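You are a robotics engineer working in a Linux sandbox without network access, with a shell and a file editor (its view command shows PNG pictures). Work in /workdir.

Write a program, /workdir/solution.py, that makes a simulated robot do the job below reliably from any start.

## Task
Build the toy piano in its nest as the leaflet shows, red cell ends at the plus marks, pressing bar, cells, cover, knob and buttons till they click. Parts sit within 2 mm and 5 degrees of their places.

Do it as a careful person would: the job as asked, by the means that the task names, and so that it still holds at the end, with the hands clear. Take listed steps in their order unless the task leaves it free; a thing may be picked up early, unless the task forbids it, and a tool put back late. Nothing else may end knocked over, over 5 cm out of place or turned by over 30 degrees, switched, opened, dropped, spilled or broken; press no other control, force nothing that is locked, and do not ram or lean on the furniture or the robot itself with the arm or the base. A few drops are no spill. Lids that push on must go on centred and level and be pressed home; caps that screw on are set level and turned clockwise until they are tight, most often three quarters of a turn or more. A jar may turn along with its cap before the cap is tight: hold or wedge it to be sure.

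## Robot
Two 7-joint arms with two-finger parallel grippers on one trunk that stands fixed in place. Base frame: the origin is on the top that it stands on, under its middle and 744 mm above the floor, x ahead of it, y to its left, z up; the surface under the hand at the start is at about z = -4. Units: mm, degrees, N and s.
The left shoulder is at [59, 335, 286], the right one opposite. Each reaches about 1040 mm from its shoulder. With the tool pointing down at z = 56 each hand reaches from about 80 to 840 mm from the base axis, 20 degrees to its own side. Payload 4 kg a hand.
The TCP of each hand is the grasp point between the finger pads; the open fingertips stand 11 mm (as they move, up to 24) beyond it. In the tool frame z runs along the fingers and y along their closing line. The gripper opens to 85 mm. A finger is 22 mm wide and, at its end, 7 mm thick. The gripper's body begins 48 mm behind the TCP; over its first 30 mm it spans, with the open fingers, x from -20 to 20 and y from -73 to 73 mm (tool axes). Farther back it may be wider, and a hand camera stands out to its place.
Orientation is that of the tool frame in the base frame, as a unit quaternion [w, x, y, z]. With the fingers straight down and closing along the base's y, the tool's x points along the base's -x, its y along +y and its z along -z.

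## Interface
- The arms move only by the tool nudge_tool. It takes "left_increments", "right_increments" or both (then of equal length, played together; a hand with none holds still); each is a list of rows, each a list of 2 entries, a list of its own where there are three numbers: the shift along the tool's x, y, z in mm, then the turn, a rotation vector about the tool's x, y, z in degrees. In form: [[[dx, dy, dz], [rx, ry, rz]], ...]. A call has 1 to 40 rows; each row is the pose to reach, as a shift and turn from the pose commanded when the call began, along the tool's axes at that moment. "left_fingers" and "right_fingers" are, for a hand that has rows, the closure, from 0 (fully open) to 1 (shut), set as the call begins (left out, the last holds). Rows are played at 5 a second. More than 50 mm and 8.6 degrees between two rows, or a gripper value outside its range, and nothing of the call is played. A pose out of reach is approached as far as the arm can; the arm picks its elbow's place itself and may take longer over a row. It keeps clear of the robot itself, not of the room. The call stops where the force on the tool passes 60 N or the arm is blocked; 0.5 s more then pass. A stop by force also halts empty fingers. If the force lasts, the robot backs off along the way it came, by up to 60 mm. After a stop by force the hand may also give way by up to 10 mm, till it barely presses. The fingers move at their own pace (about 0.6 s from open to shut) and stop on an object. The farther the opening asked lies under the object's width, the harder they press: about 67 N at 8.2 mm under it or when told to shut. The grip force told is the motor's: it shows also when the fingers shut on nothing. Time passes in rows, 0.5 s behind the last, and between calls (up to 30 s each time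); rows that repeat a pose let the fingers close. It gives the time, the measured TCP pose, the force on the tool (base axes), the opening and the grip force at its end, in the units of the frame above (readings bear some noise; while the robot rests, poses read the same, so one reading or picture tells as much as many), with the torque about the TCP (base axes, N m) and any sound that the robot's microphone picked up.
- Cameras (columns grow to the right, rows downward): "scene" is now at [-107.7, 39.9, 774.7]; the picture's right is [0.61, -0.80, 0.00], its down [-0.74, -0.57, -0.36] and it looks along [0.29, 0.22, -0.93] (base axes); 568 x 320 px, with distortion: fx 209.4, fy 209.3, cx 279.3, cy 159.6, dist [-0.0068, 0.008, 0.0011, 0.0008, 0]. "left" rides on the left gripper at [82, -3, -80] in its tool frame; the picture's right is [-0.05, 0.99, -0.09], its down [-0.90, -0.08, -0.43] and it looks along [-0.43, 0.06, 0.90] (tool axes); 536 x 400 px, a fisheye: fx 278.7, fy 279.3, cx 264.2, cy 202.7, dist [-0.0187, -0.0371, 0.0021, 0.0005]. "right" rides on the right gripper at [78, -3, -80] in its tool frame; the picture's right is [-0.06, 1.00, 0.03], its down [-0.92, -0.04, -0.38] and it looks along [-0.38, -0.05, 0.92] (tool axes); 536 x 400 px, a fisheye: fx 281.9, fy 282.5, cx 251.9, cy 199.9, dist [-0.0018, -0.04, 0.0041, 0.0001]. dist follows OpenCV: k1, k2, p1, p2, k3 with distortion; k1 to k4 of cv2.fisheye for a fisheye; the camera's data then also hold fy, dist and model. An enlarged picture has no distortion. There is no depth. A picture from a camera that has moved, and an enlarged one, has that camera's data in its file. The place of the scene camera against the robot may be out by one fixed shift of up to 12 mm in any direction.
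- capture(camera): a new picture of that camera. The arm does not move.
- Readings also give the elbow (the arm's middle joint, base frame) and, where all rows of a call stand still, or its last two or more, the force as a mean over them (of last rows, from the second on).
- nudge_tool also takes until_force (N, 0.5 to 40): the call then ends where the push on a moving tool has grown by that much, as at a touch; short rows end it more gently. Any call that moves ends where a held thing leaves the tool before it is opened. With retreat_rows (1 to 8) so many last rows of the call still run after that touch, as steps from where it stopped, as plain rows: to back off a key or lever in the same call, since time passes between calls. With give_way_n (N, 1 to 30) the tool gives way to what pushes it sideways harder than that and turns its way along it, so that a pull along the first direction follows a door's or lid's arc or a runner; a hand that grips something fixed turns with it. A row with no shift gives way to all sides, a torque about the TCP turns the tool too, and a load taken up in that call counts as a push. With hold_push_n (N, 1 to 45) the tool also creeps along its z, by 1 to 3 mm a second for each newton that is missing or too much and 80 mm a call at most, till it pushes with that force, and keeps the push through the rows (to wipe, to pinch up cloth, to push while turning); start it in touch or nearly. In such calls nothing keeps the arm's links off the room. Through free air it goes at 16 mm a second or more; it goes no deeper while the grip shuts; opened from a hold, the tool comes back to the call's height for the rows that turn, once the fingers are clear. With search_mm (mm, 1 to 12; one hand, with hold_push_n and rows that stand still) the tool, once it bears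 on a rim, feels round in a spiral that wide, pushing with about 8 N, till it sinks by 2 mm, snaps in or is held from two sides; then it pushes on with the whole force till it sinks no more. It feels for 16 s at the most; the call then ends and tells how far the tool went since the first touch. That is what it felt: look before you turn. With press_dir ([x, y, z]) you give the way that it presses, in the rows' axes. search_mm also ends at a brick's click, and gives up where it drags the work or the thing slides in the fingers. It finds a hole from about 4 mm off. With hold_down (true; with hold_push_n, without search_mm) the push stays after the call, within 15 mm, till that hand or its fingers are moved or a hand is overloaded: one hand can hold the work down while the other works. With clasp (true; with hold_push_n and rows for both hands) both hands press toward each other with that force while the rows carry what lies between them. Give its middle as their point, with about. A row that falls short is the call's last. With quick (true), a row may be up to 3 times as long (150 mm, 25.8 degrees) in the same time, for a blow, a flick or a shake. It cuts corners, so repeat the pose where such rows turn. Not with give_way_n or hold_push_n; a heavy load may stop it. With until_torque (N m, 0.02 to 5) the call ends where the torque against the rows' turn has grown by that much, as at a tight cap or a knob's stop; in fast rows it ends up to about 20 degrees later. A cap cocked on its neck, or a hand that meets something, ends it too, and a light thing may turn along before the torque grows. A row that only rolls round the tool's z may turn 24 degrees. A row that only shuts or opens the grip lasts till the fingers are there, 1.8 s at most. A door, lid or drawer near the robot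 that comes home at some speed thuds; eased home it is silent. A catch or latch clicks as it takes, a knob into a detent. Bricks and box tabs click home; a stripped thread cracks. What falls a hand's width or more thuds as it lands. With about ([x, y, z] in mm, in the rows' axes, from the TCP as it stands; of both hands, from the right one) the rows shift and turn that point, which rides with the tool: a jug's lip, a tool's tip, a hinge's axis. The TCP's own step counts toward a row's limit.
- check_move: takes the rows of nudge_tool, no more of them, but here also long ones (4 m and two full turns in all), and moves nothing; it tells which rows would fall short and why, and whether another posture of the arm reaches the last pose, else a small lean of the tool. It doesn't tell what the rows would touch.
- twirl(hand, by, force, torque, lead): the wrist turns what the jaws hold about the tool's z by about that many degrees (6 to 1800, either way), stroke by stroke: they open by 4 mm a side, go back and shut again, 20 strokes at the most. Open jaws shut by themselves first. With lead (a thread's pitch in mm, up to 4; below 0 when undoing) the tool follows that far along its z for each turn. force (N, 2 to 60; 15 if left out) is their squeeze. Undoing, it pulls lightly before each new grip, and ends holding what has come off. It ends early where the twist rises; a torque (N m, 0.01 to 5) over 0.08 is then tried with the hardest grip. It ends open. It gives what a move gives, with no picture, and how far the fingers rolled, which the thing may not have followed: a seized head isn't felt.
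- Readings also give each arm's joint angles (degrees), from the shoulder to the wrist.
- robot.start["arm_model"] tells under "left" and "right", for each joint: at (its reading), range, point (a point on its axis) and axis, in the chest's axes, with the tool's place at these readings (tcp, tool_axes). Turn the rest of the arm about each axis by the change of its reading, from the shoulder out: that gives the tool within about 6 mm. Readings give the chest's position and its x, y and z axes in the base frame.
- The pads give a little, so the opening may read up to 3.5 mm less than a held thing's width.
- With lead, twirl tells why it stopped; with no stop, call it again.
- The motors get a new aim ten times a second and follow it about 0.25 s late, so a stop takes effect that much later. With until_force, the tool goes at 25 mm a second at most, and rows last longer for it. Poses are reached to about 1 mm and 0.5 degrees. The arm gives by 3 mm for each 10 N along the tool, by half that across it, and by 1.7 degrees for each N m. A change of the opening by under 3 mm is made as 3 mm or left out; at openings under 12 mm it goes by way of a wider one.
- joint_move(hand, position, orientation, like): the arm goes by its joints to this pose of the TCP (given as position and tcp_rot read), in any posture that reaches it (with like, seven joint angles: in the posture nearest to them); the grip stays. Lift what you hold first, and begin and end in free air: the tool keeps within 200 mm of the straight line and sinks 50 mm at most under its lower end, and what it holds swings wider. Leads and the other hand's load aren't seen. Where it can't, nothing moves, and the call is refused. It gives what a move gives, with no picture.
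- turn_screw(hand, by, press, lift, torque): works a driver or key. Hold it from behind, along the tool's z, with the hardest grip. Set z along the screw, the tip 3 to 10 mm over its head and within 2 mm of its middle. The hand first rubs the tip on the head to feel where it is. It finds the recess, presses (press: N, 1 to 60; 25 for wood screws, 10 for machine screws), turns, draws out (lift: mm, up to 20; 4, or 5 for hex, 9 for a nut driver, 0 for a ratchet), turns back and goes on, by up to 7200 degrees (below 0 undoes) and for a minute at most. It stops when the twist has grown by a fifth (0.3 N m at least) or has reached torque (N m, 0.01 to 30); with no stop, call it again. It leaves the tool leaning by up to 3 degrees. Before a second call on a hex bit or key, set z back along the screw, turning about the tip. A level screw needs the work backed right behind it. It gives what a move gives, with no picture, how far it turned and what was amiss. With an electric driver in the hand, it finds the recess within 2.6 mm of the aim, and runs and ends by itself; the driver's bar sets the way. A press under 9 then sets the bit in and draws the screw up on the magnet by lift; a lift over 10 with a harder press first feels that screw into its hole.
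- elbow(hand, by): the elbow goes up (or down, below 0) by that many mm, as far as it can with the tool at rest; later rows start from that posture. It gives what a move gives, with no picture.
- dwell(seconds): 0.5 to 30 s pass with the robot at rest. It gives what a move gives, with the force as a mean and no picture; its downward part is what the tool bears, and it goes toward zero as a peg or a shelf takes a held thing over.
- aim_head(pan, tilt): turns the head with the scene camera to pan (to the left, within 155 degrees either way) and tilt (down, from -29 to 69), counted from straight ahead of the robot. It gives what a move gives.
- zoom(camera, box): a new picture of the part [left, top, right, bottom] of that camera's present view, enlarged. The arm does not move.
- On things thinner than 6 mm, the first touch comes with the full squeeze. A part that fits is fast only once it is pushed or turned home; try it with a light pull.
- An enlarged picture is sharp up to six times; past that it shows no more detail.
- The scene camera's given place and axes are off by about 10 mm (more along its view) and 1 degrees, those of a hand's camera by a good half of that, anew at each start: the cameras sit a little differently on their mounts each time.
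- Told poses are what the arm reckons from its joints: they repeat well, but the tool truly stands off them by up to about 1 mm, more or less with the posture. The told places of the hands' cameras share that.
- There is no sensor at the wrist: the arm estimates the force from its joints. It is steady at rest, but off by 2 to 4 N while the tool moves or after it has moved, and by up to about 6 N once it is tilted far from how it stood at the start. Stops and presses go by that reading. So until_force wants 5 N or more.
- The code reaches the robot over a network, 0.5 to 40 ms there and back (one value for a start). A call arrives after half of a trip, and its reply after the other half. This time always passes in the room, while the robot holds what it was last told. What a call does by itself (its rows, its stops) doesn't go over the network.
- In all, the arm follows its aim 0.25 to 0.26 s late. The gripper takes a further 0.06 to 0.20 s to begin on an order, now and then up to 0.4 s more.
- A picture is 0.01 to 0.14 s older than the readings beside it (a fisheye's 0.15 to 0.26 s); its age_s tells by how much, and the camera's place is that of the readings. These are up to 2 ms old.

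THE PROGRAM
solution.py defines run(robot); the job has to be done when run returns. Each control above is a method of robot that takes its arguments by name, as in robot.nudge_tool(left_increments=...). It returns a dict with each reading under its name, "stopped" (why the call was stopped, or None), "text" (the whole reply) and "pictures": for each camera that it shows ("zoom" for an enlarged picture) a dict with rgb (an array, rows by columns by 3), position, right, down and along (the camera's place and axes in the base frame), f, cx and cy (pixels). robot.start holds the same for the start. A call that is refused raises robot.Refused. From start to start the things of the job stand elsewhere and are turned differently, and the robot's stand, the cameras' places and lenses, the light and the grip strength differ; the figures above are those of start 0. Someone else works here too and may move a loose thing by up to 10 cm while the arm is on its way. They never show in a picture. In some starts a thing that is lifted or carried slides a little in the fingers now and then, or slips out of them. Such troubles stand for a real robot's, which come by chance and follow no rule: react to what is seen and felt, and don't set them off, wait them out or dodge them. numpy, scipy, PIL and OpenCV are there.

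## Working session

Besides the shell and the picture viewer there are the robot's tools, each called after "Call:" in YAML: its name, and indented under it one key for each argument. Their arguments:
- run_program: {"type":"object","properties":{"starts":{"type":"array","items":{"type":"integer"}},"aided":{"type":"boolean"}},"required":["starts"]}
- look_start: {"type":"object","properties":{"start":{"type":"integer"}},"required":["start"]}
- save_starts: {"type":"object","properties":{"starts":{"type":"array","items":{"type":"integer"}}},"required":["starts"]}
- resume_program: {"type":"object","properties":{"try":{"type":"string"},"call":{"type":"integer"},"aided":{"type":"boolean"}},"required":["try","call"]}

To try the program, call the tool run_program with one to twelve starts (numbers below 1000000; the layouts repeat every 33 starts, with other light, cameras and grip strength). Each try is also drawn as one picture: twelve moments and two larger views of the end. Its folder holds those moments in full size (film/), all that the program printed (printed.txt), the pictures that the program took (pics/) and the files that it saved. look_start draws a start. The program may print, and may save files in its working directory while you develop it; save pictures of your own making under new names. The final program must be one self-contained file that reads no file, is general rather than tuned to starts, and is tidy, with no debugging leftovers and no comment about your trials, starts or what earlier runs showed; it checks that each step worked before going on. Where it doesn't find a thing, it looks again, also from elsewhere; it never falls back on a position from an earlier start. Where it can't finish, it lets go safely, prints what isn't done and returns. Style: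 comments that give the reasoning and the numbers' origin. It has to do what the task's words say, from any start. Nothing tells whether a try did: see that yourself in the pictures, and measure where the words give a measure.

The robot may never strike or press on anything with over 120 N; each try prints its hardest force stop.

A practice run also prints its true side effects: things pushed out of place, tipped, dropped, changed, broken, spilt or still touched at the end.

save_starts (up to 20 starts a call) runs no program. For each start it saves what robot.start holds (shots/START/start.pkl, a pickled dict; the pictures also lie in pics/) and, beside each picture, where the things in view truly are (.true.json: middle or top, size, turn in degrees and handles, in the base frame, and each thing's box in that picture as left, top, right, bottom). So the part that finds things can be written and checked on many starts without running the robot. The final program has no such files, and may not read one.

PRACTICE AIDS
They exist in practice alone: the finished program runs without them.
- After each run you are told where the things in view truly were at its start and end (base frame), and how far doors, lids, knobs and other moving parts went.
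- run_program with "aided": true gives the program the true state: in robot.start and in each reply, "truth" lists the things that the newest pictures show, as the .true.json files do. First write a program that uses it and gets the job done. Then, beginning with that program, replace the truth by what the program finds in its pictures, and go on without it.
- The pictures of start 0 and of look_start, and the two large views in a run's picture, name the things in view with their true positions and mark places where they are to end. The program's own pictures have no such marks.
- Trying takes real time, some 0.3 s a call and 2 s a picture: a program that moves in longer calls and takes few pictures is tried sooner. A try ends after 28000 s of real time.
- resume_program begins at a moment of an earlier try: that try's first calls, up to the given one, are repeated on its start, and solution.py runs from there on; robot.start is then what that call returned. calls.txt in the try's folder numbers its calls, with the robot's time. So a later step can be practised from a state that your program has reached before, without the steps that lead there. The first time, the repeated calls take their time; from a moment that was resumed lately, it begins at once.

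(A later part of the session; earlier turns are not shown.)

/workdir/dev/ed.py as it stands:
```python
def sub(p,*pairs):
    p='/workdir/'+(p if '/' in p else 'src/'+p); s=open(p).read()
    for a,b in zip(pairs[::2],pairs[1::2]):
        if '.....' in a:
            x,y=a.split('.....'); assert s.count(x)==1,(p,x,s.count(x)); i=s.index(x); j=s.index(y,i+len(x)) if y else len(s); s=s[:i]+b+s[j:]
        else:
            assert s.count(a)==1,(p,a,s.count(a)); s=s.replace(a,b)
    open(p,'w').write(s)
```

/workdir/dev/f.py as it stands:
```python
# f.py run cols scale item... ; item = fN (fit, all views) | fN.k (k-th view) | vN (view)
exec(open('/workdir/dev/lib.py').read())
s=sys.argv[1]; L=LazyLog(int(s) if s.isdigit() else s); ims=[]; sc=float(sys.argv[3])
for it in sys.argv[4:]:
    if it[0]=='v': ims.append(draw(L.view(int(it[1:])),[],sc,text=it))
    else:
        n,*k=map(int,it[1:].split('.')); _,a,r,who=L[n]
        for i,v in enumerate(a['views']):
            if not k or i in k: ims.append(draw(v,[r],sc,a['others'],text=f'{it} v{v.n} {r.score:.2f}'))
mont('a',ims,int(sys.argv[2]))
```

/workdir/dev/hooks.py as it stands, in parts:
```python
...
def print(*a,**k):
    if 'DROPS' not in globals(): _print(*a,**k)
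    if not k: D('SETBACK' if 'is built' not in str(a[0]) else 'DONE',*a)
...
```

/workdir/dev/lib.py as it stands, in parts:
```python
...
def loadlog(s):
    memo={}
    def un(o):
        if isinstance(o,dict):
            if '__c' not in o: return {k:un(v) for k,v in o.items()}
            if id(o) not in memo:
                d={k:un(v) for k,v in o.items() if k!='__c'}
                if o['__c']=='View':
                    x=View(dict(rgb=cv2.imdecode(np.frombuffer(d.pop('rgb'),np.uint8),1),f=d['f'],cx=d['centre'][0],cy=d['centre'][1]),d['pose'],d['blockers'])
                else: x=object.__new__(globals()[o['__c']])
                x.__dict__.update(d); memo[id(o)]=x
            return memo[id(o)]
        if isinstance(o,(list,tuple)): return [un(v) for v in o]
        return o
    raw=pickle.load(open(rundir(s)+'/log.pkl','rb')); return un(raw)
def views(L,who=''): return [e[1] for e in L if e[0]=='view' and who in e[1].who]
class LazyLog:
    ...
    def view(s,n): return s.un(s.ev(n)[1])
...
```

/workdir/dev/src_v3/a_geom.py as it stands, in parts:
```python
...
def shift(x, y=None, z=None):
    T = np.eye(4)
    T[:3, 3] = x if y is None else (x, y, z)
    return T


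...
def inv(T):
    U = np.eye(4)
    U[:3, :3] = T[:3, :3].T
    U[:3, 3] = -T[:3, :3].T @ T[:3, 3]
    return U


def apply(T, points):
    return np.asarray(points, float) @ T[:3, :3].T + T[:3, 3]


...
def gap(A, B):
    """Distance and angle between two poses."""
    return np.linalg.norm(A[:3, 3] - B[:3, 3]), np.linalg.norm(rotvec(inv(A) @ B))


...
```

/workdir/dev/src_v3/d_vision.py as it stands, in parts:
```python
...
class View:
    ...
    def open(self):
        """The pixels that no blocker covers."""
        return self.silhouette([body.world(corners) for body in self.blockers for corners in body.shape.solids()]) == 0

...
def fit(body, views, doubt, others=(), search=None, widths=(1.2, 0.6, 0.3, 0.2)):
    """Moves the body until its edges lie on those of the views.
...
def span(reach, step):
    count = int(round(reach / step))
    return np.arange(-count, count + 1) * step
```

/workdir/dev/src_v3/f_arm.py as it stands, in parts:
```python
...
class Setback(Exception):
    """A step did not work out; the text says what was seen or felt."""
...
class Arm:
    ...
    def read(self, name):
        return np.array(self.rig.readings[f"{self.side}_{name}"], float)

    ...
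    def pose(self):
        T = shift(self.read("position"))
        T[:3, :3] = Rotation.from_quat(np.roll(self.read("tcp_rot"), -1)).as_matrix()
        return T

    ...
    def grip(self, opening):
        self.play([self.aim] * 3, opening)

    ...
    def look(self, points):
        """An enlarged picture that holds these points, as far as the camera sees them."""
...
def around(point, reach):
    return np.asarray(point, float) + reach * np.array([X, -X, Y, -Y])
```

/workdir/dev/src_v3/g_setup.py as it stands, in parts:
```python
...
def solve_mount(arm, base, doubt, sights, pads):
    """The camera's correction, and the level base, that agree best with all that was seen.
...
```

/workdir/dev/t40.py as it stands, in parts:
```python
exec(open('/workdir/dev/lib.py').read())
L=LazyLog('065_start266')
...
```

View /workdir/v/a.png

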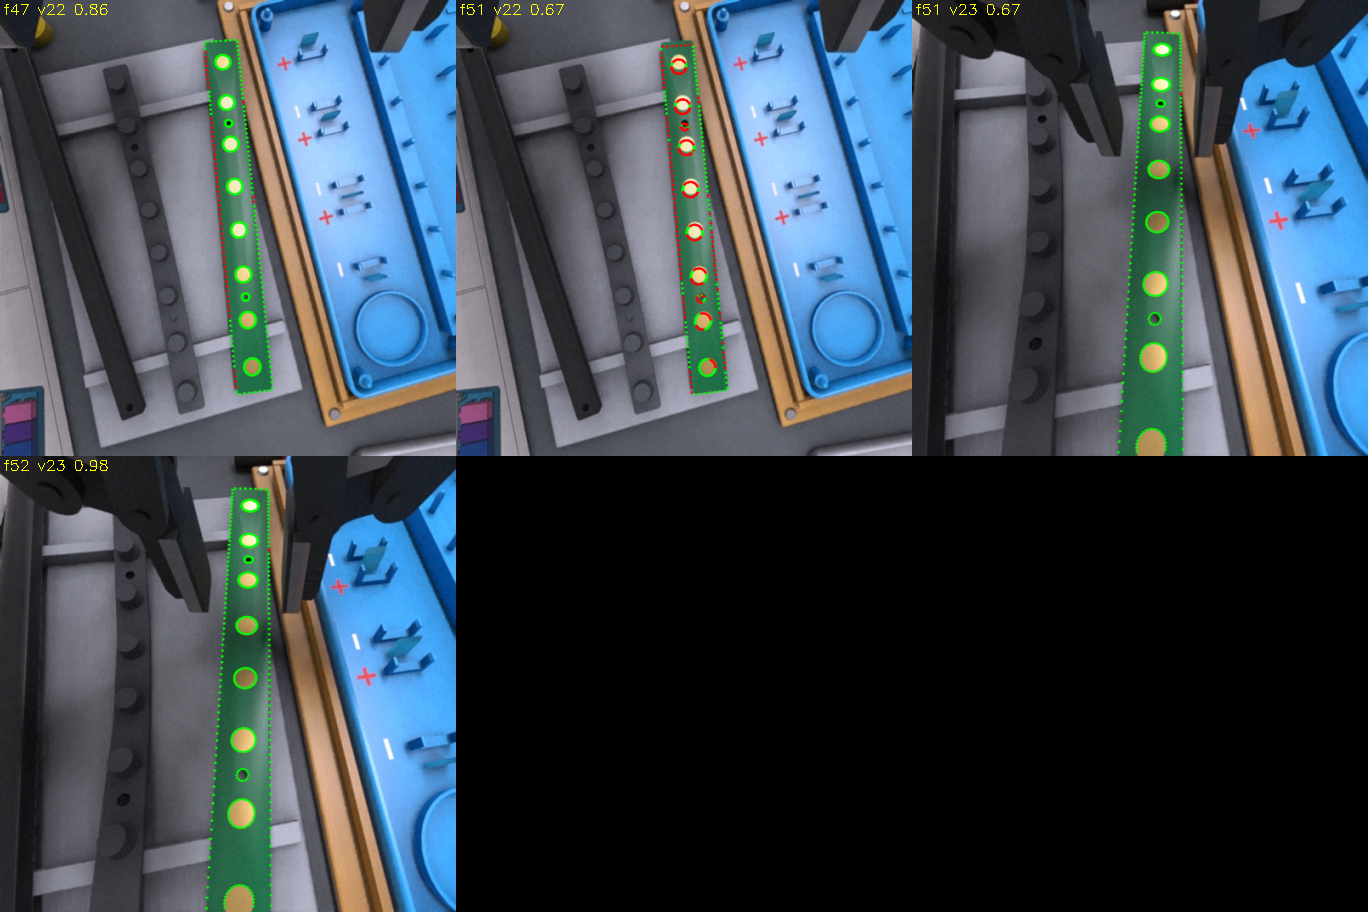

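```bash
cd /workdir && cat src/g_setup.py; sed -n 193,224p src/c_models.py; python dev/f.py 066_start287 3 0.85 f7 f10 f16 f23 f26 f1
```

```text
# ---------------------------------------------------------------------------
# Setting up: where the base and the leaflet are, and how the hand cameras truly sit.
# ---------------------------------------------------------------------------
def blueness(view):
    r, g, b = view.smooth.transpose(2, 0, 1)
    return np.clip((b - r) / (b + r + 10) * 10 - 1, 0, 1) * (g > r)


def base_outline(view, guess, reach, yaws, scales):
    """The base by its blue silhouette."""
    block = Shape()
    block.box((-128, -99, 0), (128, 75, 16), edges=False)
    plan = Plan(view, guess[2, 3] + 12, guess[:3, 3], reach + 200, 2 + reach / 400)
    layers = [(plan.sources(blueness(view), 0.08), block.solids())]
    return max((match_outline(plan, layers, Body(block, guess, scale), reach, yaws)[0] for scale in scales),
               key=lambda body: body.score)


def base_from_head(rig):
    """Good to some 25 mm. The player's side faces the robot, so the base's x points about along -y."""
    picture = rig.robot.start["pictures"]["scene"]
    for pan in (0, 45, -45, None):
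        base = base_outline(View(picture, camera_pose(picture)), flat(350, 0, 6, 0), 560, span(44, 2) - 90, (0.95, 1.03))
        if base.score > 0.3:
            return base
        if pan is not None:
            rig.call("aim_head", pan=pan, tilt=62)
            picture = rig.call("capture", camera="scene")["pictures"]["scene"]
    raise Setback("the base is nowhere to be seen")


def base_from_hand(view, guess):
    """The base in one picture. Its size stands in for its distance, which only a second place can tell apart."""
    rough = base_outline(view, guess, 60, yaw_of(guess) + span(9, 1.5), 1 + span(0.15, 0.025))
    return fit(replace(rough, shape=base_shape()), [view], (5, 5, 0, 1, 1, 2, 0.03), widths=(1.5, 1, 0.6, 0.3, 0.2),
               search=(span(4, 1), span(4, 1), 0, 0, 0, span(1, 0.5), span(0.024, 0.008)))


def solve_mount(arm, base, doubt, sights, pads):
    """The camera's correction, and the level base, that agree best with all that was seen.

    sights: pairs of the camera's told pose and the base in the camera's frame.
    pads: places of the TCP in the camera's frame. The arm's own errors are about 0.3 mm and 0.07 degrees.
    """
    def unpack(x):
        return shift(x[:3]) @ turn(x[3:6]), nudged(base, np.r_[x[6:9], 0, 0, x[9:]])

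    def misses(x):
        correction, body = unpack(x)
        rows = [x / np.r_[10, 10, 10, 1, 1, 1, doubt]]
        for told, seen in sights:
            pose = seen.pose.copy()
            pose[:3, 3] *= body.scale / seen.scale
            miss = inv(body.pose) @ told @ correction @ pose
            rows += [miss[:3, 3] / 0.3, rotvec(miss) / 0.07]
        return np.concatenate(rows + [apply(arm.told_mount @ correction, p) / 0.35 for p in pads])

    correction, body = unpack(least_squares(misses, np.zeros(11), loss="soft_l1", f_scale=3).x)
    if any(gap(body.pose, told @ correction @ seen.pose)[1] > 0.55 for told, seen in sights):
        raise Setback(f"the {arm.side} camera's views of the base do not agree")
    return correction, body


def redness_of_marks(view, base):
    """For each cell's place, how much redder its right mark is than its left: plus is red, minus is white."""
    points = base.world([(x + g * MARK_X + d, MARK_Y, 0) for x in CELL_X for g in (-1, 1) for d in (-2, 0, 2)])
    r, g, _ = sample(view.smooth, view.project(points)[0]).T
    redness = ((r - g) / (r + g + 10)).reshape(3, 2, 3).mean(2)
    return (redness[:, 1] - redness[:, 0]) * view.sees(points).reshape(3, 6).all(1)


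def sheet_at(row, view):
    """The sheet whose row of keys is within half a key of that row, for a view given in the sheet's own axes."""
    keys = on_panel(0, -68)
    sheet = Body(leaflet_shape(), shift(row.world(-keys)), row.scale, pivot=shift(keys * row.scale))
    sheet = fit(sheet, [view], (5, 5, 0, 0, 0, 1, 0.03), widths=(1.5, 1),
                search=(span(6, 1), span(5, 1), 0, 0, 0, span(1.5, 0.5), span(0.08, 0.01)))
    return fit(sheet, [view], (5, 5, 0, 1, 2, 2, 0.03), widths=(1, 0.6, 0.5))


def read_leaflet(arms):
    """The sheet, and the hues that it shows for the keys, the buttons and the knob, from left to right."""
    room, block = arms[0].room, Shape()
    block.box(on_panel(-128, -100) - on_panel(0, -68), on_panel(128, -36) - on_panel(0, -68), edges=False)
    frame = room.leaflet @ turn(X * 60)
    point = apply(frame, on_panel(0, 0))
    places = [(arm, T) for arm in arms for T in arm.outlooks(point, 300)]
    for side in (0, 0.6, -0.6, 0):
        def cost(place):
            askew = np.linalg.norm(unit((place[1] @ place[0].mount)[:3, 3] - point) - unit(frame[:3, 2] + side * frame[:3, 0]))
            return 60 * askew + place[0].effort(place[1])

        arm, T = places.pop(int(np.argmin([cost(place) for place in places])))
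        with suppress(Setback):
            arm.travel(T, WIDE)
            view = arm.look(around(point, 125))
            level = view.carried(inv(frame))
            # The row of keys is the one solid block of strong colour on the sheet's lower part.
            plan = Plan(level, 0, on_panel(0, -68), 130, 1)
            layers = [(plan.sources(np.clip(view.hsv[..., 1] / 0.15 - 2, 0, 1), 0.08), block.solids())]
            row = max((match_outline(plan, layers, Body(block, shift(on_panel(0, -68)), scale), 60, [0])[0]
                       for scale in 1 + span(0.14, 0.02)), key=lambda body: body.score)
            # The lines between the keys also match where the sheet is off by a whole key.
            sheet = max((sheet_at(row.carried(shift(X * x)), level) for x in span(10, 10)), key=lambda body: body.score).carried(frame)
            if sheet.score > 0.7:
                sheet = rescaled(sheet, view, sheet.scale * (view.eye[2] - room.table) / (view.eye[2] - sheet.pose[2, 3]))
                spots = [(x, -68) for x in KEY_X] + [(x, -14) for x in SOCKET_X] + [(94, 27)]
                if view.sees(sheet.world([on_panel(*spot) for spot in spots])).all():
                    return sheet, [view.hue_at(sheet.world(around(on_panel(*spot), 1.2))) for spot in spots]
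    raise Setback("the leaflet cannot be read")


def calibrate(arm, base, doubt, count):
    """Looks at the base from count places and at the hand's own pads; gives the base and its marks' redness."""
    places = []
    for distance in (250, 300, 360, 430):
        if len(places) < 8:
            places += arm.outlooks(base.world((0, -10, 8)), distance)
    sights, been, redness, hue = [], [], 0, None
    while places and len(sights) < count and len(been) < count + 3:
        def novelty(T):
            gaps = [gap(T @ arm.mount, U @ arm.mount) for U in been]
            return min([min(d, 200) + min(angle, 110) for d, angle in gaps], default=0) - 3 * arm.effort(T)

        been.append(places.pop(int(np.argmax([novelty(T) for T in places]))))
        with suppress(Setback):
            arm.travel(been[-1], WIDE)
            view = arm.look(around(base.world((0, -10, 8)), 150))
            seen = base_from_hand(view, base.pose)
            if seen.score > 0.62 and seen.count > 600:
                sights.append((view.pose @ inv(arm.correction), seen.carried(inv(view.pose))))
                redness += redness_of_marks(view, seen)
                hue = view.hue_at(seen.world([(x, -25, 0) for x in span(110, 5)]))
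    if len(sights) < count - 1:
        raise Setback(f"the {arm.side} camera does not make out the base")
    arm.correction, _ = solve_mount(arm, base, doubt, sights, [])
    # Views from above hardly tell how far back along the fingers the camera sits; the pads do.
    pads = []
    for opening in (70, 48, 59, 80):
        if len(pads) < 2:
            arm.grip(opening)
            view = arm.look(around(arm.pose[:3, 3], opening / 2 + 25))
            hand = view.blockers.pop()
            for reach, step, widths in ((12, 1.5, (2, 1)), (3, 0.5, (0.6, 0.3, 0.2))):
                hand = fit(hand, [view], (9, 9, 9, 0, 0, 0, 0), search=[span(reach, step)] * 3 + [0] * 4, widths=widths)
            if hand.score > 0.75:
                pads.append((inv(view.pose) @ hand.pose)[:3, 3])
    arm.correction, base = solve_mount(arm, base, doubt, sights, pads)
    return replace(base, shape=base_shape(), hue=hue), redness




def fingertip(opening):
    """How far the tips stand beyond the TCP: the pads swing on links 57.5 mm long."""
    return np.sqrt(57.49 ** 2 - (opening / 2 - 5.6) ** 2) - 33.0


def gripper_shape(opening):
    """The pads (22 x 37.3 x 6.6 mm) with their edges, and rough solids for the rest, in the tool frame."""
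    s = Shape(0.8)
    tip = fingertip(opening)
    for g in (-1, 1):
        def slab(half_x, y0, y1, z0, z1):
            a, b = sorted(g * (opening / 2 + y) for y in (y0, y1))
            s.box((-half_x, a, tip - z1), (half_x, b, tip - z0), edges=False)

        slab(10.9, 0, 6.6, 0, 37.3)
        slab(8, 6.6, 13.2, 7.5, 45)
        slab(19, 1.5, 17, 40, 100)
        slab(14, 10, 42, 40, 100)
        face, seam, back = (g * (opening / 2 + y) for y in (0, 1.57, 6.6))
        for x, y, n1, n2 in ((10.9, face, X, -g * Y), (10.9, seam, X, X), (10.9, back, X, g * Y),
                             (-10.9, face, -X, -g * Y)):
            s.line((x, y, tip - 37.3), (x, y, tip - 4), n1, n2)
        s.line((-7, face, tip), (7, face, tip), Z, -g * Y, step=0.5)
        s.line((-10.9, face, tip - 37.3), (10.9, face, tip - 37.3), -Z, -g * Y)
        s.line((10.9, face, tip - 37.3), (10.9, back, tip - 37.3), -Z, X, step=0.5)
    s.box((-20, -32, -100), (20, 32, -55), edges=False)
    s.box((-38, -45, -95), (38, 45, -75), edges=False)
    return s
```

View /workdir/v/a.png

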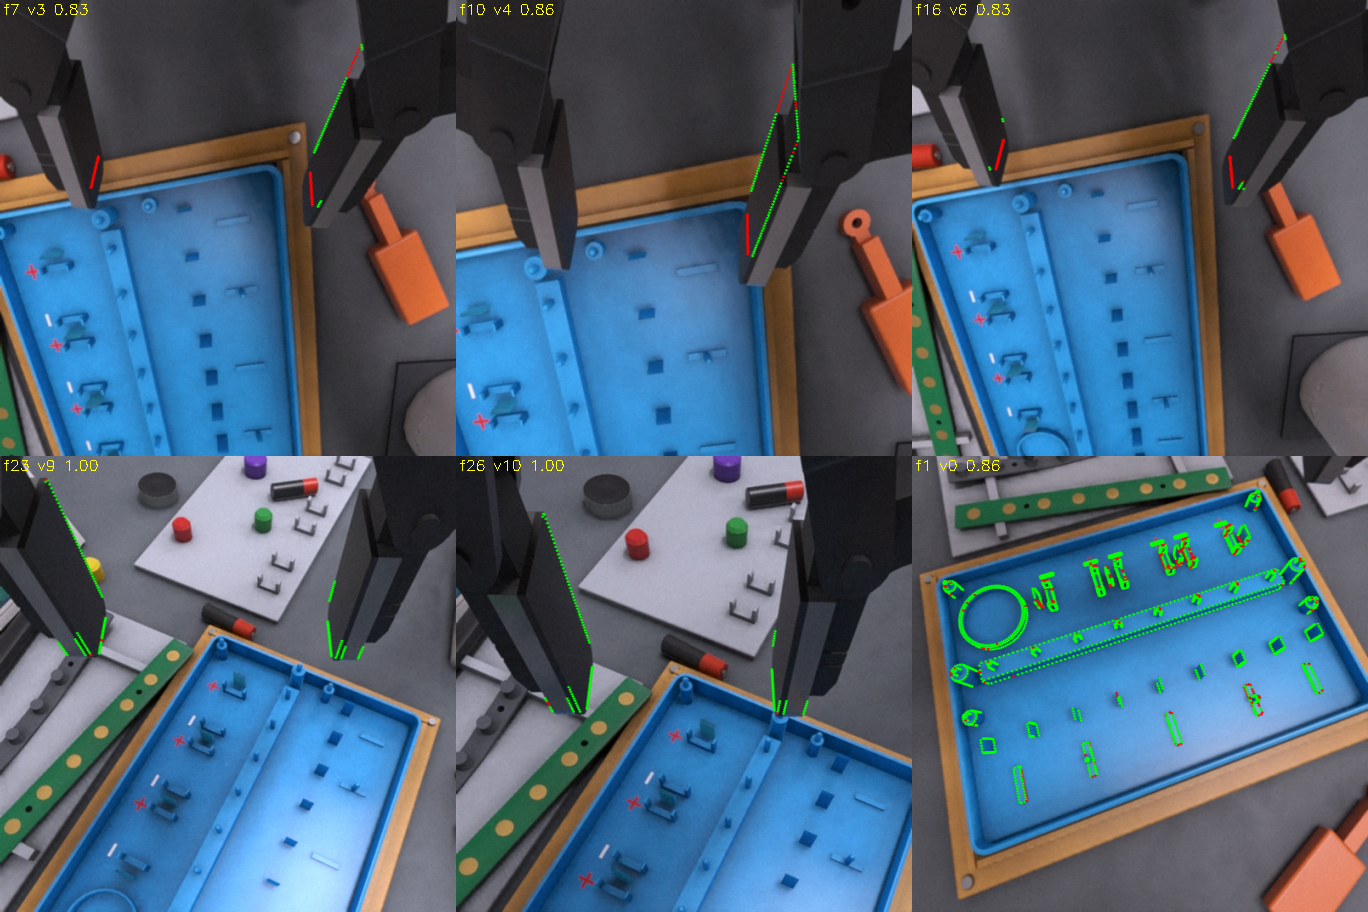

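```bash
cd /workdir && python - <<'E'
import glob,re,numpy as np
rows=[]
for f in sorted(glob.glob('runs/0[3-6]*/dev.txt')):
    L=[l for l in open(f).read().split('\n')[:200] if 'fit#' in l and ' calibrate<' in l]
    for a,b in zip(L[::2],L[1::2]):
        d=[np.array(re.search(r'd \[([^]]*)\]',l).group(1).split(),float) for l in (a,b)]
        rows.append((*(d[0]+d[1]),float(re.search(r'sc ([\d.]+)',b).group(1)),int(f.split('start')[1].split('/')[0])))
r=np.array(rows); np.set_printoptions(suppress=True,precision=2,linewidth=160)
print(len(r),r[:,:4].mean(0),r[:,:4].std(0)); print(np.percentile(r[:,:4],[0,1,5,50,95,99,100],axis=0)); print(r[r[:,3]<0.85])
E
cat > dev/t41.py <<'E'
exec(open('/workdir/dev/lib.py').read())
L=LazyLog('066_start287')
for n in (7,10,13,16,23):
    _,a,r,_=L[n]; view=a['views'][0]; t=time.time(); out=[]
    for z in span(30,10):
        hand=replace(a['body'],pose=a['body'].pose@shift(Z*z))
        for reach, step, widths in ((9, 1.5, (2, 1)), (3, 0.5, (0.6, 0.3, 0.2))):
            hand = fit(hand, [view], (9, 9, 9, 0, 0, 0, 0), search=[span(reach, step)] * 3 + [0] * 4, widths=widths)
        out.append('%.2f%s'%(hand.score,(inv(a['body'].pose)@hand.pose)[:3,3].round(1)))
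    print(n,out,time.time()-t)
E
python dev/t41.py
```

```text
488 [-0.15  0.12  0.67  0.96] [1.04 0.47 4.26 0.04]
[[ -3.7   -1.17 -12.97   0.66]
 [ -3.55  -1.02  -7.35   0.74]
 [ -2.3   -0.68  -5.47   0.89]
 [  0.01   0.13  -0.04   0.97]
 [  1.2    0.92   9.44   1.  ]
 [  1.88   1.25  15.45   1.  ]
 [  2.81   1.74  15.94   1.  ]]
[[ -0.46   0.67   0.54   0.83 150.  ]
 [ -3.7    0.1    7.57   0.74 229.  ]
 [ -3.59   0.26   7.28   0.72 229.  ]
 [  0.49   0.65  -2.35   0.84 260.  ]
 [ -3.61   0.65   7.87   0.69 287.  ]
 [ -3.44   0.65   4.79   0.66 287.  ]
 [ -3.39   0.64   6.44   0.71 287.  ]
 [ -3.54   0.62   8.95   0.67 287.  ]]
7 ['0.69[ -3.6  -1.3 -32.8]', '0.20[-32.4   0.8 -14.3]', '0.31[-20.7  -1.   -8.2]', '0.00[0. 0. 0.]', '0.96[-3.7  0.6 16.5]', '0.45[-13.4   5.   29.4]', '0.45[-10.9   3.8  38.5]'] 0.17850518226623535
10 ['0.25[ -4.9   0.1 -31.1]', '0.95[-31.1   0.5 -34. ]', '0.42[-0.8 -3.1 -6.2]', '0.00[0. 0. 0.]', '0.41[-14.   -2.   -2.6]', '0.98[-3.5  0.7 16.3]', '0.98[-3.5  0.7 16.3]'] 0.1505281925201416
13 ['0.55[ -4.2   2.5 -34.5]', '0.79[-25.    0.5 -31.6]', '0.43[ 0.4  8.5 -9.3]', '0.00[0. 0. 0.]', '0.95[-3.4  0.6 16.2]', '0.42[-9.8  3.  24.7]', '0.57[-5.6 -0.1 18.9]'] 0.164625883102417
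16 ['0.74[ -3.4  -1.6 -31.1]', '0.21[-27.4  -0.2  -8.4]', '0.44[ 14.  -15.  -19.5]', '0.00[0. 0. 0.]', '0.96[-3.5  0.6 16.4]', '0.58[-3.5  0.6 27.1]', '0.39[-8.6 -1.9 33.8]'] 0.17793846130371094
23 ['0.02[ -0.2   0.4 -30. ]', '0.00[-14.9   2.8 -28. ]', '0.63[ -7.9   4.5 -30.8]', '0.00[0. 0. 0.]', '0.98[-3.5 -0.3 15.7]', '0.98[-3.5 -0.3 15.7]', '0.31[-5.  -0.9 32.6]'] 0.1379566192626953
```

```bash
cd /workdir && cat > /tmp/e.py <<'E'
exec(open('/workdir/dev/ed.py').read())
sub('g_setup.py','''def calibrate(arm, base, doubt, count):''','''def pads_at(hand, view):
    """The hand, by its pads, from a place good to 9 mm."""
    for reach, step, widths in ((9, 1.5, (2, 1)), (3, 0.5, (0.6, 0.3, 0.2))):
        hand = fit(hand, [view], (9, 9, 9, 0, 0, 0, 0), search=[span(reach, step)] * 3 + [0] * 4, widths=widths)
    return hand


def calibrate(arm, base, doubt, count):''','''            for reach, step, widths in ((12, 1.5.....            if hand.score > 0.75:''','''            hand = max((pads_at(replace(hand, pose=hand.pose @ shift(Z * z)), view) for z in span(30, 10)), key=lambda body: body.score)
''','''            if hand.score > 0.75:''','''            if hand.score > 0.8:''','''    arm.correction, base = solve_mount(arm, base, doubt, sights, pads)
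''','''    arm.correction, base = solve_mount(arm, base, doubt, sights, pads)
    if not any(np.linalg.norm(apply(arm.mount, p)) < 2 for p in pads):
        raise Setback(f"the {arm.side} camera does not find its pads where they should be")
''','''    # Views from above hardly tell how far back along the fingers the camera sits; the pads do.''','''    # Views from above tell only to some 30 mm how far back along the fingers the camera sits; the pads do better.''')
E
python /tmp/e.py
cat > dev/t41.py <<'E'
exec(open('/workdir/dev/lib.py').read())
for r in sorted(glob.glob('runs/066_*'))+glob.glob('runs/*_start229'):
    if not os.path.exists(r+'/log.pkl'): continue
    L=LazyLog(r[5:]); ns=[i for i,e in enumerate(L.raw) if e[0]=='fit' and e[3].startswith('calibrate')][::2]
    for n in ns:
        _,a,_,_=L[n]; view=a['views'][0]; view.blockers=[]; t=time.time(); hand=a['body']; old=L[n+1][2]
        hs=[pads_at(replace(hand, pose=hand.pose @ shift(Z * z)), view) for z in span(30, 10)]
        b=max(hs,key=lambda h:h.score); rival=max([h.score for h in hs if gap(h.pose,b.pose)[0]>1.5],default=0)
        print(r[-3:],n,'%.2f rival %.2f'%(b.score,rival),(inv(hand.pose)@b.pose)[:3,3].round(1),'vs old %.1f'%gap(old.pose,b.pose)[0],'%.1fs'%(time.time()-t))
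E
python dev/t41.py; sed -n 75,113p src/f_arm.py
```

```text
277 7 0.95 rival 0.69 [-0.3 -0.8  1.4] vs old 0.0 0.3s
277 10 0.92 rival 0.59 [-0.2 -0.8  1.2] vs old 0.0 0.3s
277 17 0.97 rival 0.75 [ 0.7  0.5 -0.8] vs old 0.0 0.3s
277 20 0.95 rival 0.68 [ 0.5  0.5 -0.7] vs old 0.0 0.3s
278 7 0.87 rival 0.69 [-1.6 -0.2  6.3] vs old 0.0 0.3s
278 10 0.91 rival 0.91 [-27.2  -0.3 -44.2] vs old 56.7 0.3s
278 17 0.99 rival 0.68 [ 0.5 -0.6  0.4] vs old 0.0 0.3s
278 20 0.95 rival 0.69 [ 0.5 -0.6  0.4] vs old 0.0 0.3s
279 7 1.00 rival 0.49 [  2.7   0.3 -12.8] vs old 0.0 0.3s
279 10 1.00 rival 0.25 [  2.8   0.3 -13. ] vs old 0.0 0.3s
279 17 0.94 rival 0.64 [ 0.4 -0.1  1.3] vs old 0.0 0.3s
279 20 0.99 rival 0.68 [ 0.2 -0.1  1.5] vs old 0.0 0.3s
280 7 0.99 rival 0.72 [-1.3  1.2  2.4] vs old 0.0 0.3s
280 10 0.99 rival 0.69 [-1.2  1.2  2.4] vs old 0.0 0.3s
280 17 0.96 rival 0.62 [-0.1  0.3 -0. ] vs old 0.0 0.3s
280 20 0.98 rival 0.81 [-0.3  0.4  0.1] vs old 0.0 0.3s
281 7 0.98 rival 0.74 [-0.2 -0.3 -0.1] vs old 0.0 0.3s
281 10 0.99 rival 0.71 [ 0.  -0.3 -0.3] vs old 0.0 0.3s
281 17 0.88 rival 0.64 [-0.3 -0.9  0.2] vs old 0.0 0.3s
281 20 0.97 rival 0.73 [-0.4 -0.8  0.4] vs old 0.0 0.3s
282 7 0.93 rival 0.47 [ 0.3 -0.3 -2.5] vs old 0.0 0.3s
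282 10 0.94 rival 0.59 [ 0.1 -0.3 -2.3] vs old 0.0 0.3s
282 17 0.98 rival 0.70 [-0.7  0.3 -1.3] vs old 0.0 0.3s
282 20 0.89 rival 0.61 [-1.3  0.2 -0.7] vs old 0.0 0.3s
283 7 0.99 rival 0.73 [-0.6  0.3  0.7] vs old 0.0 0.3s
283 10 0.94 rival 0.62 [-0.7  0.3  0.7] vs old 0.0 0.3s
283 17 0.98 rival 0.73 [-0.1  0.2  0.1] vs old 0.0 0.3s
283 20 0.99 rival 0.69 [ 0.4  0.2 -0.4] vs old 0.0 0.3s
284 7 0.97 rival 0.68 [-0.6 -0.3 -1. ] vs old 0.0 0.3s
284 10 1.00 rival 0.70 [-0.6 -0.2 -1.2] vs old 0.0 0.3s
284 17 0.86 rival 0.62 [ 0.7  0.4 -0.1] vs old 0.0 0.3s
284 20 0.97 rival 0.64 [ 0.9  0.4 -0.3] vs old 0.0 0.3s
285 7 0.95 rival 0.42 [-0.8  0.1  5.1] vs old 0.0 0.3s
285 10 0.99 rival 0.40 [-0.9  0.2  5.2] vs old 0.0 0.3s
285 17 0.97 rival 0.73 [ 0.2 -0.1 -0.4] vs old 0.0 0.3s
285 20 0.99 rival 0.71 [ 0.3 -0.1 -0.6] vs old 0.0 0.3s
286 7 0.98 rival 0.73 [ 0.1 -0.2  0.4] vs old 0.0 0.3s
286 10 0.99 rival 0.69 [ 0.4 -0.2  0. ] vs old 0.0 0.3s
286 17 0.98 rival 0.69 [-0.5  0.7  1. ] vs old 0.0 0.3s
286 20 0.98 rival 0.42 [-0.5  0.7  0.9] vs old 0.0 0.3s
287 7 0.94 rival 0.69 [-3.6  0.6 16.5] vs old 8.6 0.3s
287 10 0.94 rival 0.66 [-3.4  0.7 16.2] vs old 11.5 0.3s
287 13 0.96 rival 0.71 [-3.4  0.6 16.2] vs old 9.8 0.3s
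287 16 0.90 rival 0.67 [-3.5  0.6 16.4] vs old 7.5 0.3s
287 23 0.97 rival 0.71 [-3.5 -0.2 15.6] vs old 0.0 0.2s
287 26 0.98 rival 0.50 [-3.7 -0.2 15.8] vs old 0.0 0.3s
229 7 0.98 rival 0.72 [-3.6  0.3 15.8] vs old 8.5 0.3s
229 10 0.98 rival 0.68 [-3.5  0.3 15.7] vs old 0.0 0.3s
229 13 0.98 rival 0.73 [-3.3  0.3 15.4] vs old 0.0 0.3s
229 20 0.98 rival 0.58 [ 0.4  0.  -0.9] vs old 0.0 0.3s
229 23 0.99 rival 0.70 [ 0.3  0.  -0.7] vs old 0.0 0.3s
class Arm:
    def __init__(self, rig, side):
        self.rig, self.side = rig, side
        self.sign = 1 if side == "left" else -1
        model = rig.readings["arm_model"][side]
        points = np.vstack([model["point"], model["tcp"]]) + rig.readings["chest position"]
        self.shoulder = np.append(points[0, :2], points[1, 2])
        self.upper, self.fore, self.hand = np.linalg.norm(points[3::2] - points[1:-1:2], axis=1)
        self.lens = rig.readings["pictures"][side]
        self.told_mount = inv(self.pose) @ camera_pose(self.lens)
        self.correction = np.eye(4)     # from the camera's told pose to its true one
        self.load = None                # the held part, in the tool frame
        self.droop = 0.0                # how far its ends hang down
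        self.aim, self.aim_readings = self.pose, 1      # the pose commanded, and how many readings tell it
        self.room = self.other = None
        self.parked = False

    def read(self, name):
        return np.array(self.rig.readings[f"{self.side}_{name}"], float)

    @property
    def pose(self):
        T = shift(self.read("position"))
        T[:3, :3] = Rotation.from_quat(np.roll(self.read("tcp_rot"), -1)).as_matrix()
        return T

    @property
    def opening(self):
        return float(np.clip(self.read("opening"), 0, WIDE))

    @property
    def holding(self):
        """Empty fingers bear no force, unless they have shut on each other."""
        return self.read("grip_force") > 1 and self.opening > 0.6

    @property
    def mount(self):
        return self.told_mount @ self.correction
```

```bash
cd /workdir && cat > /tmp/e.py <<'E'
exec(open('/workdir/dev/ed.py').read())
sub('g_setup.py','''def pads_at(hand, view):.....def calibrate(arm, base, doubt, count):''','''def pads_at(hand, view):
    """The hand, by its pads, from a place good to 9 mm."""
    for reach, step, widths in ((9, 1.5, (2, 1)), (3, 0.5, (0.6, 0.3, 0.2))):
        hand = fit(hand, [view], (9, 9, 9, 0, 0, 0, 0), search=[span(reach, step)] * 3 + [0] * 4, widths=widths)
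    return hand


def own_pads(arm):
    """Places of the TCP in the camera's frame, from the pads at four openings, as far as they agree."""
    places = []
    for opening in (70, 48, 59, 80):
        arm.grip(opening)
        view = arm.look(around(arm.pose[:3, 3], opening / 2 + 25))
        told = view.blockers.pop()
        hand = max((pads_at(replace(told, pose=told.pose @ shift(Z * z)), view) for z in span(20, 10)),
                   key=lambda body: body.score - gap(body.pose, told.pose)[0] / 200)
        if hand.score > 0.78:
            places.append((inv(view.pose) @ hand.pose)[:3, 3])
    return [place for place in places if np.linalg.norm(place - np.median(places, axis=0)) < 1.5]


''','''    pads = []
    for opening in (70, 48, 59, 80):
        if len(pads) < 2:.....    arm.correction, base = solve_mount(arm, base, doubt, sights, pads)''','''    pads = own_pads(arm)
''','''apply(arm.told_mount @ correction, p) / 0.35''','''apply(arm.told_mount @ correction, p) / 0.5''','some 30 mm how','some 20 mm how')
E
python /tmp/e.py; sed -n 113,170p src/g_setup.py; dev/g.sh 066_start278 190 1 | grep -n -i "bar\|cell 3"; grep -n "STOP" runs/066_start278/dev.txt | cut -c1-250 | grep -v touch | head
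```

```text
def pads_at(hand, view):
    """The hand, by its pads, from a place good to 9 mm."""
    for reach, step, widths in ((9, 1.5, (2, 1)), (3, 0.5, (0.6, 0.3, 0.2))):
        hand = fit(hand, [view], (9, 9, 9, 0, 0, 0, 0), search=[span(reach, step)] * 3 + [0] * 4, widths=widths)
    return hand


def own_pads(arm):
    """Places of the TCP in the camera's frame, from the pads at four openings, as far as they agree."""
    places = []
    for opening in (70, 48, 59, 80):
        arm.grip(opening)
        view = arm.look(around(arm.pose[:3, 3], opening / 2 + 25))
        told = view.blockers.pop()
        hand = max((pads_at(replace(told, pose=told.pose @ shift(Z * z)), view) for z in span(20, 10)),
                   key=lambda body: body.score - gap(body.pose, told.pose)[0] / 200)
        if hand.score > 0.78:
            places.append((inv(view.pose) @ hand.pose)[:3, 3])
    return [place for place in places if np.linalg.norm(place - np.median(places, axis=0)) < 1.5]


def calibrate(arm, base, doubt, count):
    """Looks at the base from count places and at the hand's own pads; gives the base and its marks' redness."""
    places = []
    for distance in (250, 300, 360, 430):
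        if len(places) < 8:
            places += arm.outlooks(base.world((0, -10, 8)), distance)
    sights, been, redness, hue = [], [], 0, None
    while places and len(sights) < count and len(been) < count + 3:
        def novelty(T):
            gaps = [gap(T @ arm.mount, U @ arm.mount) for U in been]
            return min([min(d, 200) + min(angle, 110) for d, angle in gaps], default=0) - 3 * arm.effort(T)

        been.append(places.pop(int(np.argmax([novelty(T) for T in places]))))
        with suppress(Setback):
            arm.travel(been[-1], WIDE)
            view = arm.look(around(base.world((0, -10, 8)), 150))
            seen = base_from_hand(view, base.pose)
            if seen.score > 0.62 and seen.count > 600:
                sights.append((view.pose @ inv(arm.correction), seen.carried(inv(view.pose))))
                redness += redness_of_marks(view, seen)
                hue = view.hue_at(seen.world([(x, -25, 0) for x in span(110, 5)]))
    if len(sights) < count - 1:
        raise Setback(f"the {arm.side} camera does not make out the base")
    arm.correction, _ = solve_mount(arm, base, doubt, sights, [])
    # Views from above tell only to some 20 mm how far back along the fingers the camera sits; the pads do better.
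    pads = own_pads(arm)
    arm.correction, base = solve_mount(arm, base, doubt, sights, pads)
    if not any(np.linalg.norm(apply(arm.mount, p)) < 2 for p in pads):
        raise Setback(f"the {arm.side} camera does not find its pads where they should be")
    return replace(base, shape=base_shape(), hue=hue), redness


11: 613.8 SETBACK key bar: it is not where it was thought to be
12: 629.3 FALLEN #369 key bar [124, 123, 122] sc 0.2 n 1176 [548.4 19.5 11. ] up [ 0.0 -0.7 0.7 ] cpu 6 [([549.0, 19.0, 10.0], 5)]
13: 629.3 SETBACK key bar: it is not where it was thought to be
14: 791.8 FALLEN #394 key bar [148, 147, 146] sc 0.6 n 1176 [549.1 19.1 9.1] up [ 0.0 -0. 1. ] cpu 7 [([549.0, 19.0, 10.0], 5)]
15: 791.8 PLAN key bar  tilt 4 left Grip [28 0] 14 0 0 9 sp8 loc [ 19. 237. 1.] yaw -174 sl -0 lean 0 
16: 864.7 SETBACK key bar: it does not click
17: 877.0 FALLEN #504 key bar [160, 159, 158] sc 0.7 n 1176 [323.9 48.4 40.9] up [ 0.0 -0. -1. ] cpu 8 [([324.0, 49.0, 41.0], 2)]
18: 877.0 PLAN key bar  tilt 178 left Pinch [-1 0 4] 14 90 0 46 sp8 loc [ 1. 3. 34.] yaw 179 sl 0 lean -0 
19: 977.4 FALLEN #537 key bar [165, 164, 163] sc 0.8 n 1176 [160.3 0.6 1.9] up [-0. 0. 1.] cpu 7 [([160.0, 1.0, 1.0], 180)]
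20: 977.4 PLAN key bar  tilt 0 right Grip [28 0] 14 0 0 0 sp8 loc [ 60. -164. -7.] yaw -177 sl -0 lean -0 
21:1055.2 SETBACK key bar: it does not click
22:1073.6 FALLEN #647 key bar [177, 176, 175] sc 0.6 n 1171 [322.4 50.5 37.3] up [-0. 0.2 -0.9] cpu 8 [([322.0, 50.0, 37.0], 180)]
23:1073.6 PLAN key bar  tilt 167 right Pinch [-1 0 4] 14 90 0 57 sp8 loc [-1. 1. 30.] yaw 180 sl -0 lean 5 
24:1165.9 FALLEN #680 key bar [182, 181, 180] sc 0.8 n 1176 [159.4 -0.8 1.7] up [-0. 0. 1.] cpu 7 [([159.0, -1.0, 1.0], 0)]
25:1165.9 PLAN key bar  tilt 0 left Grip [28 0] 14 0 0 28 sp8 loc [ 61. -165. -7.] yaw -177 sl 54 lean 0 
29:1414.9 PLAN cell 3  tilt 10 right Grip [-20 0] 14.3 0 0 40 sp8 loc [466. 82. -2.] yaw 157 sl -0 lean -1 ('ASIDE', array([460. , 0.58, 4.6]))
30:1422.1 SETBACK cell 3: it does not lie as it was seen
31:1427.1 SETBACK cell 3: it is not where it was thought to be
32:1432.5 PLAN cell 3  tilt 0 right Grip [0 0] 14.3 180 13 16 sp8 loc [514. 24. -5.] yaw 154 sl 2 lean 0 
876: 830.6    c452 nudge l move<feel<insert 8 {'until_force': 8.0} p [321.2, 22.5, 62.2] F [0.8, 2.0, 2.3] o 13.6 38.0 q [41, 35, -13, 112, 15, 35, 29] STOP stopped in row 6 (left hand): the force on the tool changed by as much as was asked; the comm
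914: 852.4    c466 nudge l move<feel<finger_on 10 {'until_force': 8.0} p [322.9, 48.6, 69.0] F [-0.1, 3.2, 2.5] o 0.0 33.6 q [37, 32, -14, 116, 14, 33, 30] STOP stopped in row 9 (left hand): the force on the tool changed by as much as was asked; the 
987: 960.4    c507 nudge r move<feel<set_aside 11 {'until_force': 8.0} p [160.1, 40.9, 22.6] F [0.4, 1.4, 1.5] o 13.6 32.2 q [67, 38, -11, 118, 16, 25, 0] STOP stopped in row 9 (right hand): the force on the tool changed by as much as was asked; the 
1098:1022.5    c541 nudge r press<press_till_click<insert 6 {'hold_push_n': 25.0, 'press_dir': [0.01, -0.0, 1.0]} p [320.6, 22.2, 58.4] F [0.5, 2.5, 0.8] o 13.6 32.8 q [58, 37, 8, 107, -8, 36, -138] STOP stopped in row 3 (right hand): the force on th
1210:1152.7    c597 nudge l move<feel<set_aside 12 {'until_force': 8.0} p [160.2, -40.1, 23.8] F [1.2, 3.6, 3.3] o 14.4 35.2 q [72, 38, -3, 119, 5, 24, 10] STOP stopped in row 10 (left hand): the force on the tool changed by as much as was asked; the
1404:1327.3    c686 nudge l move<feel<insert 10 {'until_force': 8.0} p [363.2, 83.4, 44.7] F [-0.1, 3.1, 2.9] o 14.0 36.7 q [16, 39, -30, 118, 34, 30, 23] STOP stopped in row 7 (left hand): the force on the tool changed by as much as was asked; the c
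1447:1391.9    c716 nudge l move<feel<insert 10 {'until_force': 8.0} p [360.1, 29.9, 43.9] F [-0.9, 2.6, 0.1] o 13.6 31.8 q [41, 38, -6, 110, 8, 33, 40] STOP stopped in row 8 (left hand): the force on the tool changed by as much as was asked; the com
1513:1468.2    c756 nudge r move<feel<insert 10 {'until_force': 8.0} p [357.3, -24.8, 47.0] F [-2.1, 0.8, 0.6] o 14.0 31.3 q [25, 36, -18, 120, 2, 16, 47] STOP stopped in row 8 (right hand): the force on the tool changed by as much as was asked; the 
1629:1611.2    c835 nudge r move<feel<insert 7 {'until_force': 8.0} p [311.1, 87.5, 77.7] F [-1.5, 2.1, 0.3] o 16.8 37.1 q [73, 40, 23, 98, -20, 46, -119] STOP stopped in row 6 (right hand): the force on the tool changed by as much as was asked; the 
1719:1710.5    c897 nudge r move<feel<finger_on 11 {'until_force': 8.0} p [308.0, 11.7, 86.0] F [-0.4, 0.6, 0.7] o 0.0 33.9 q [73, 34, 28, 110, -24, 42, -122] STOP stopped in row 10 (right hand): the force on the tool changed by as much as was asked;
```

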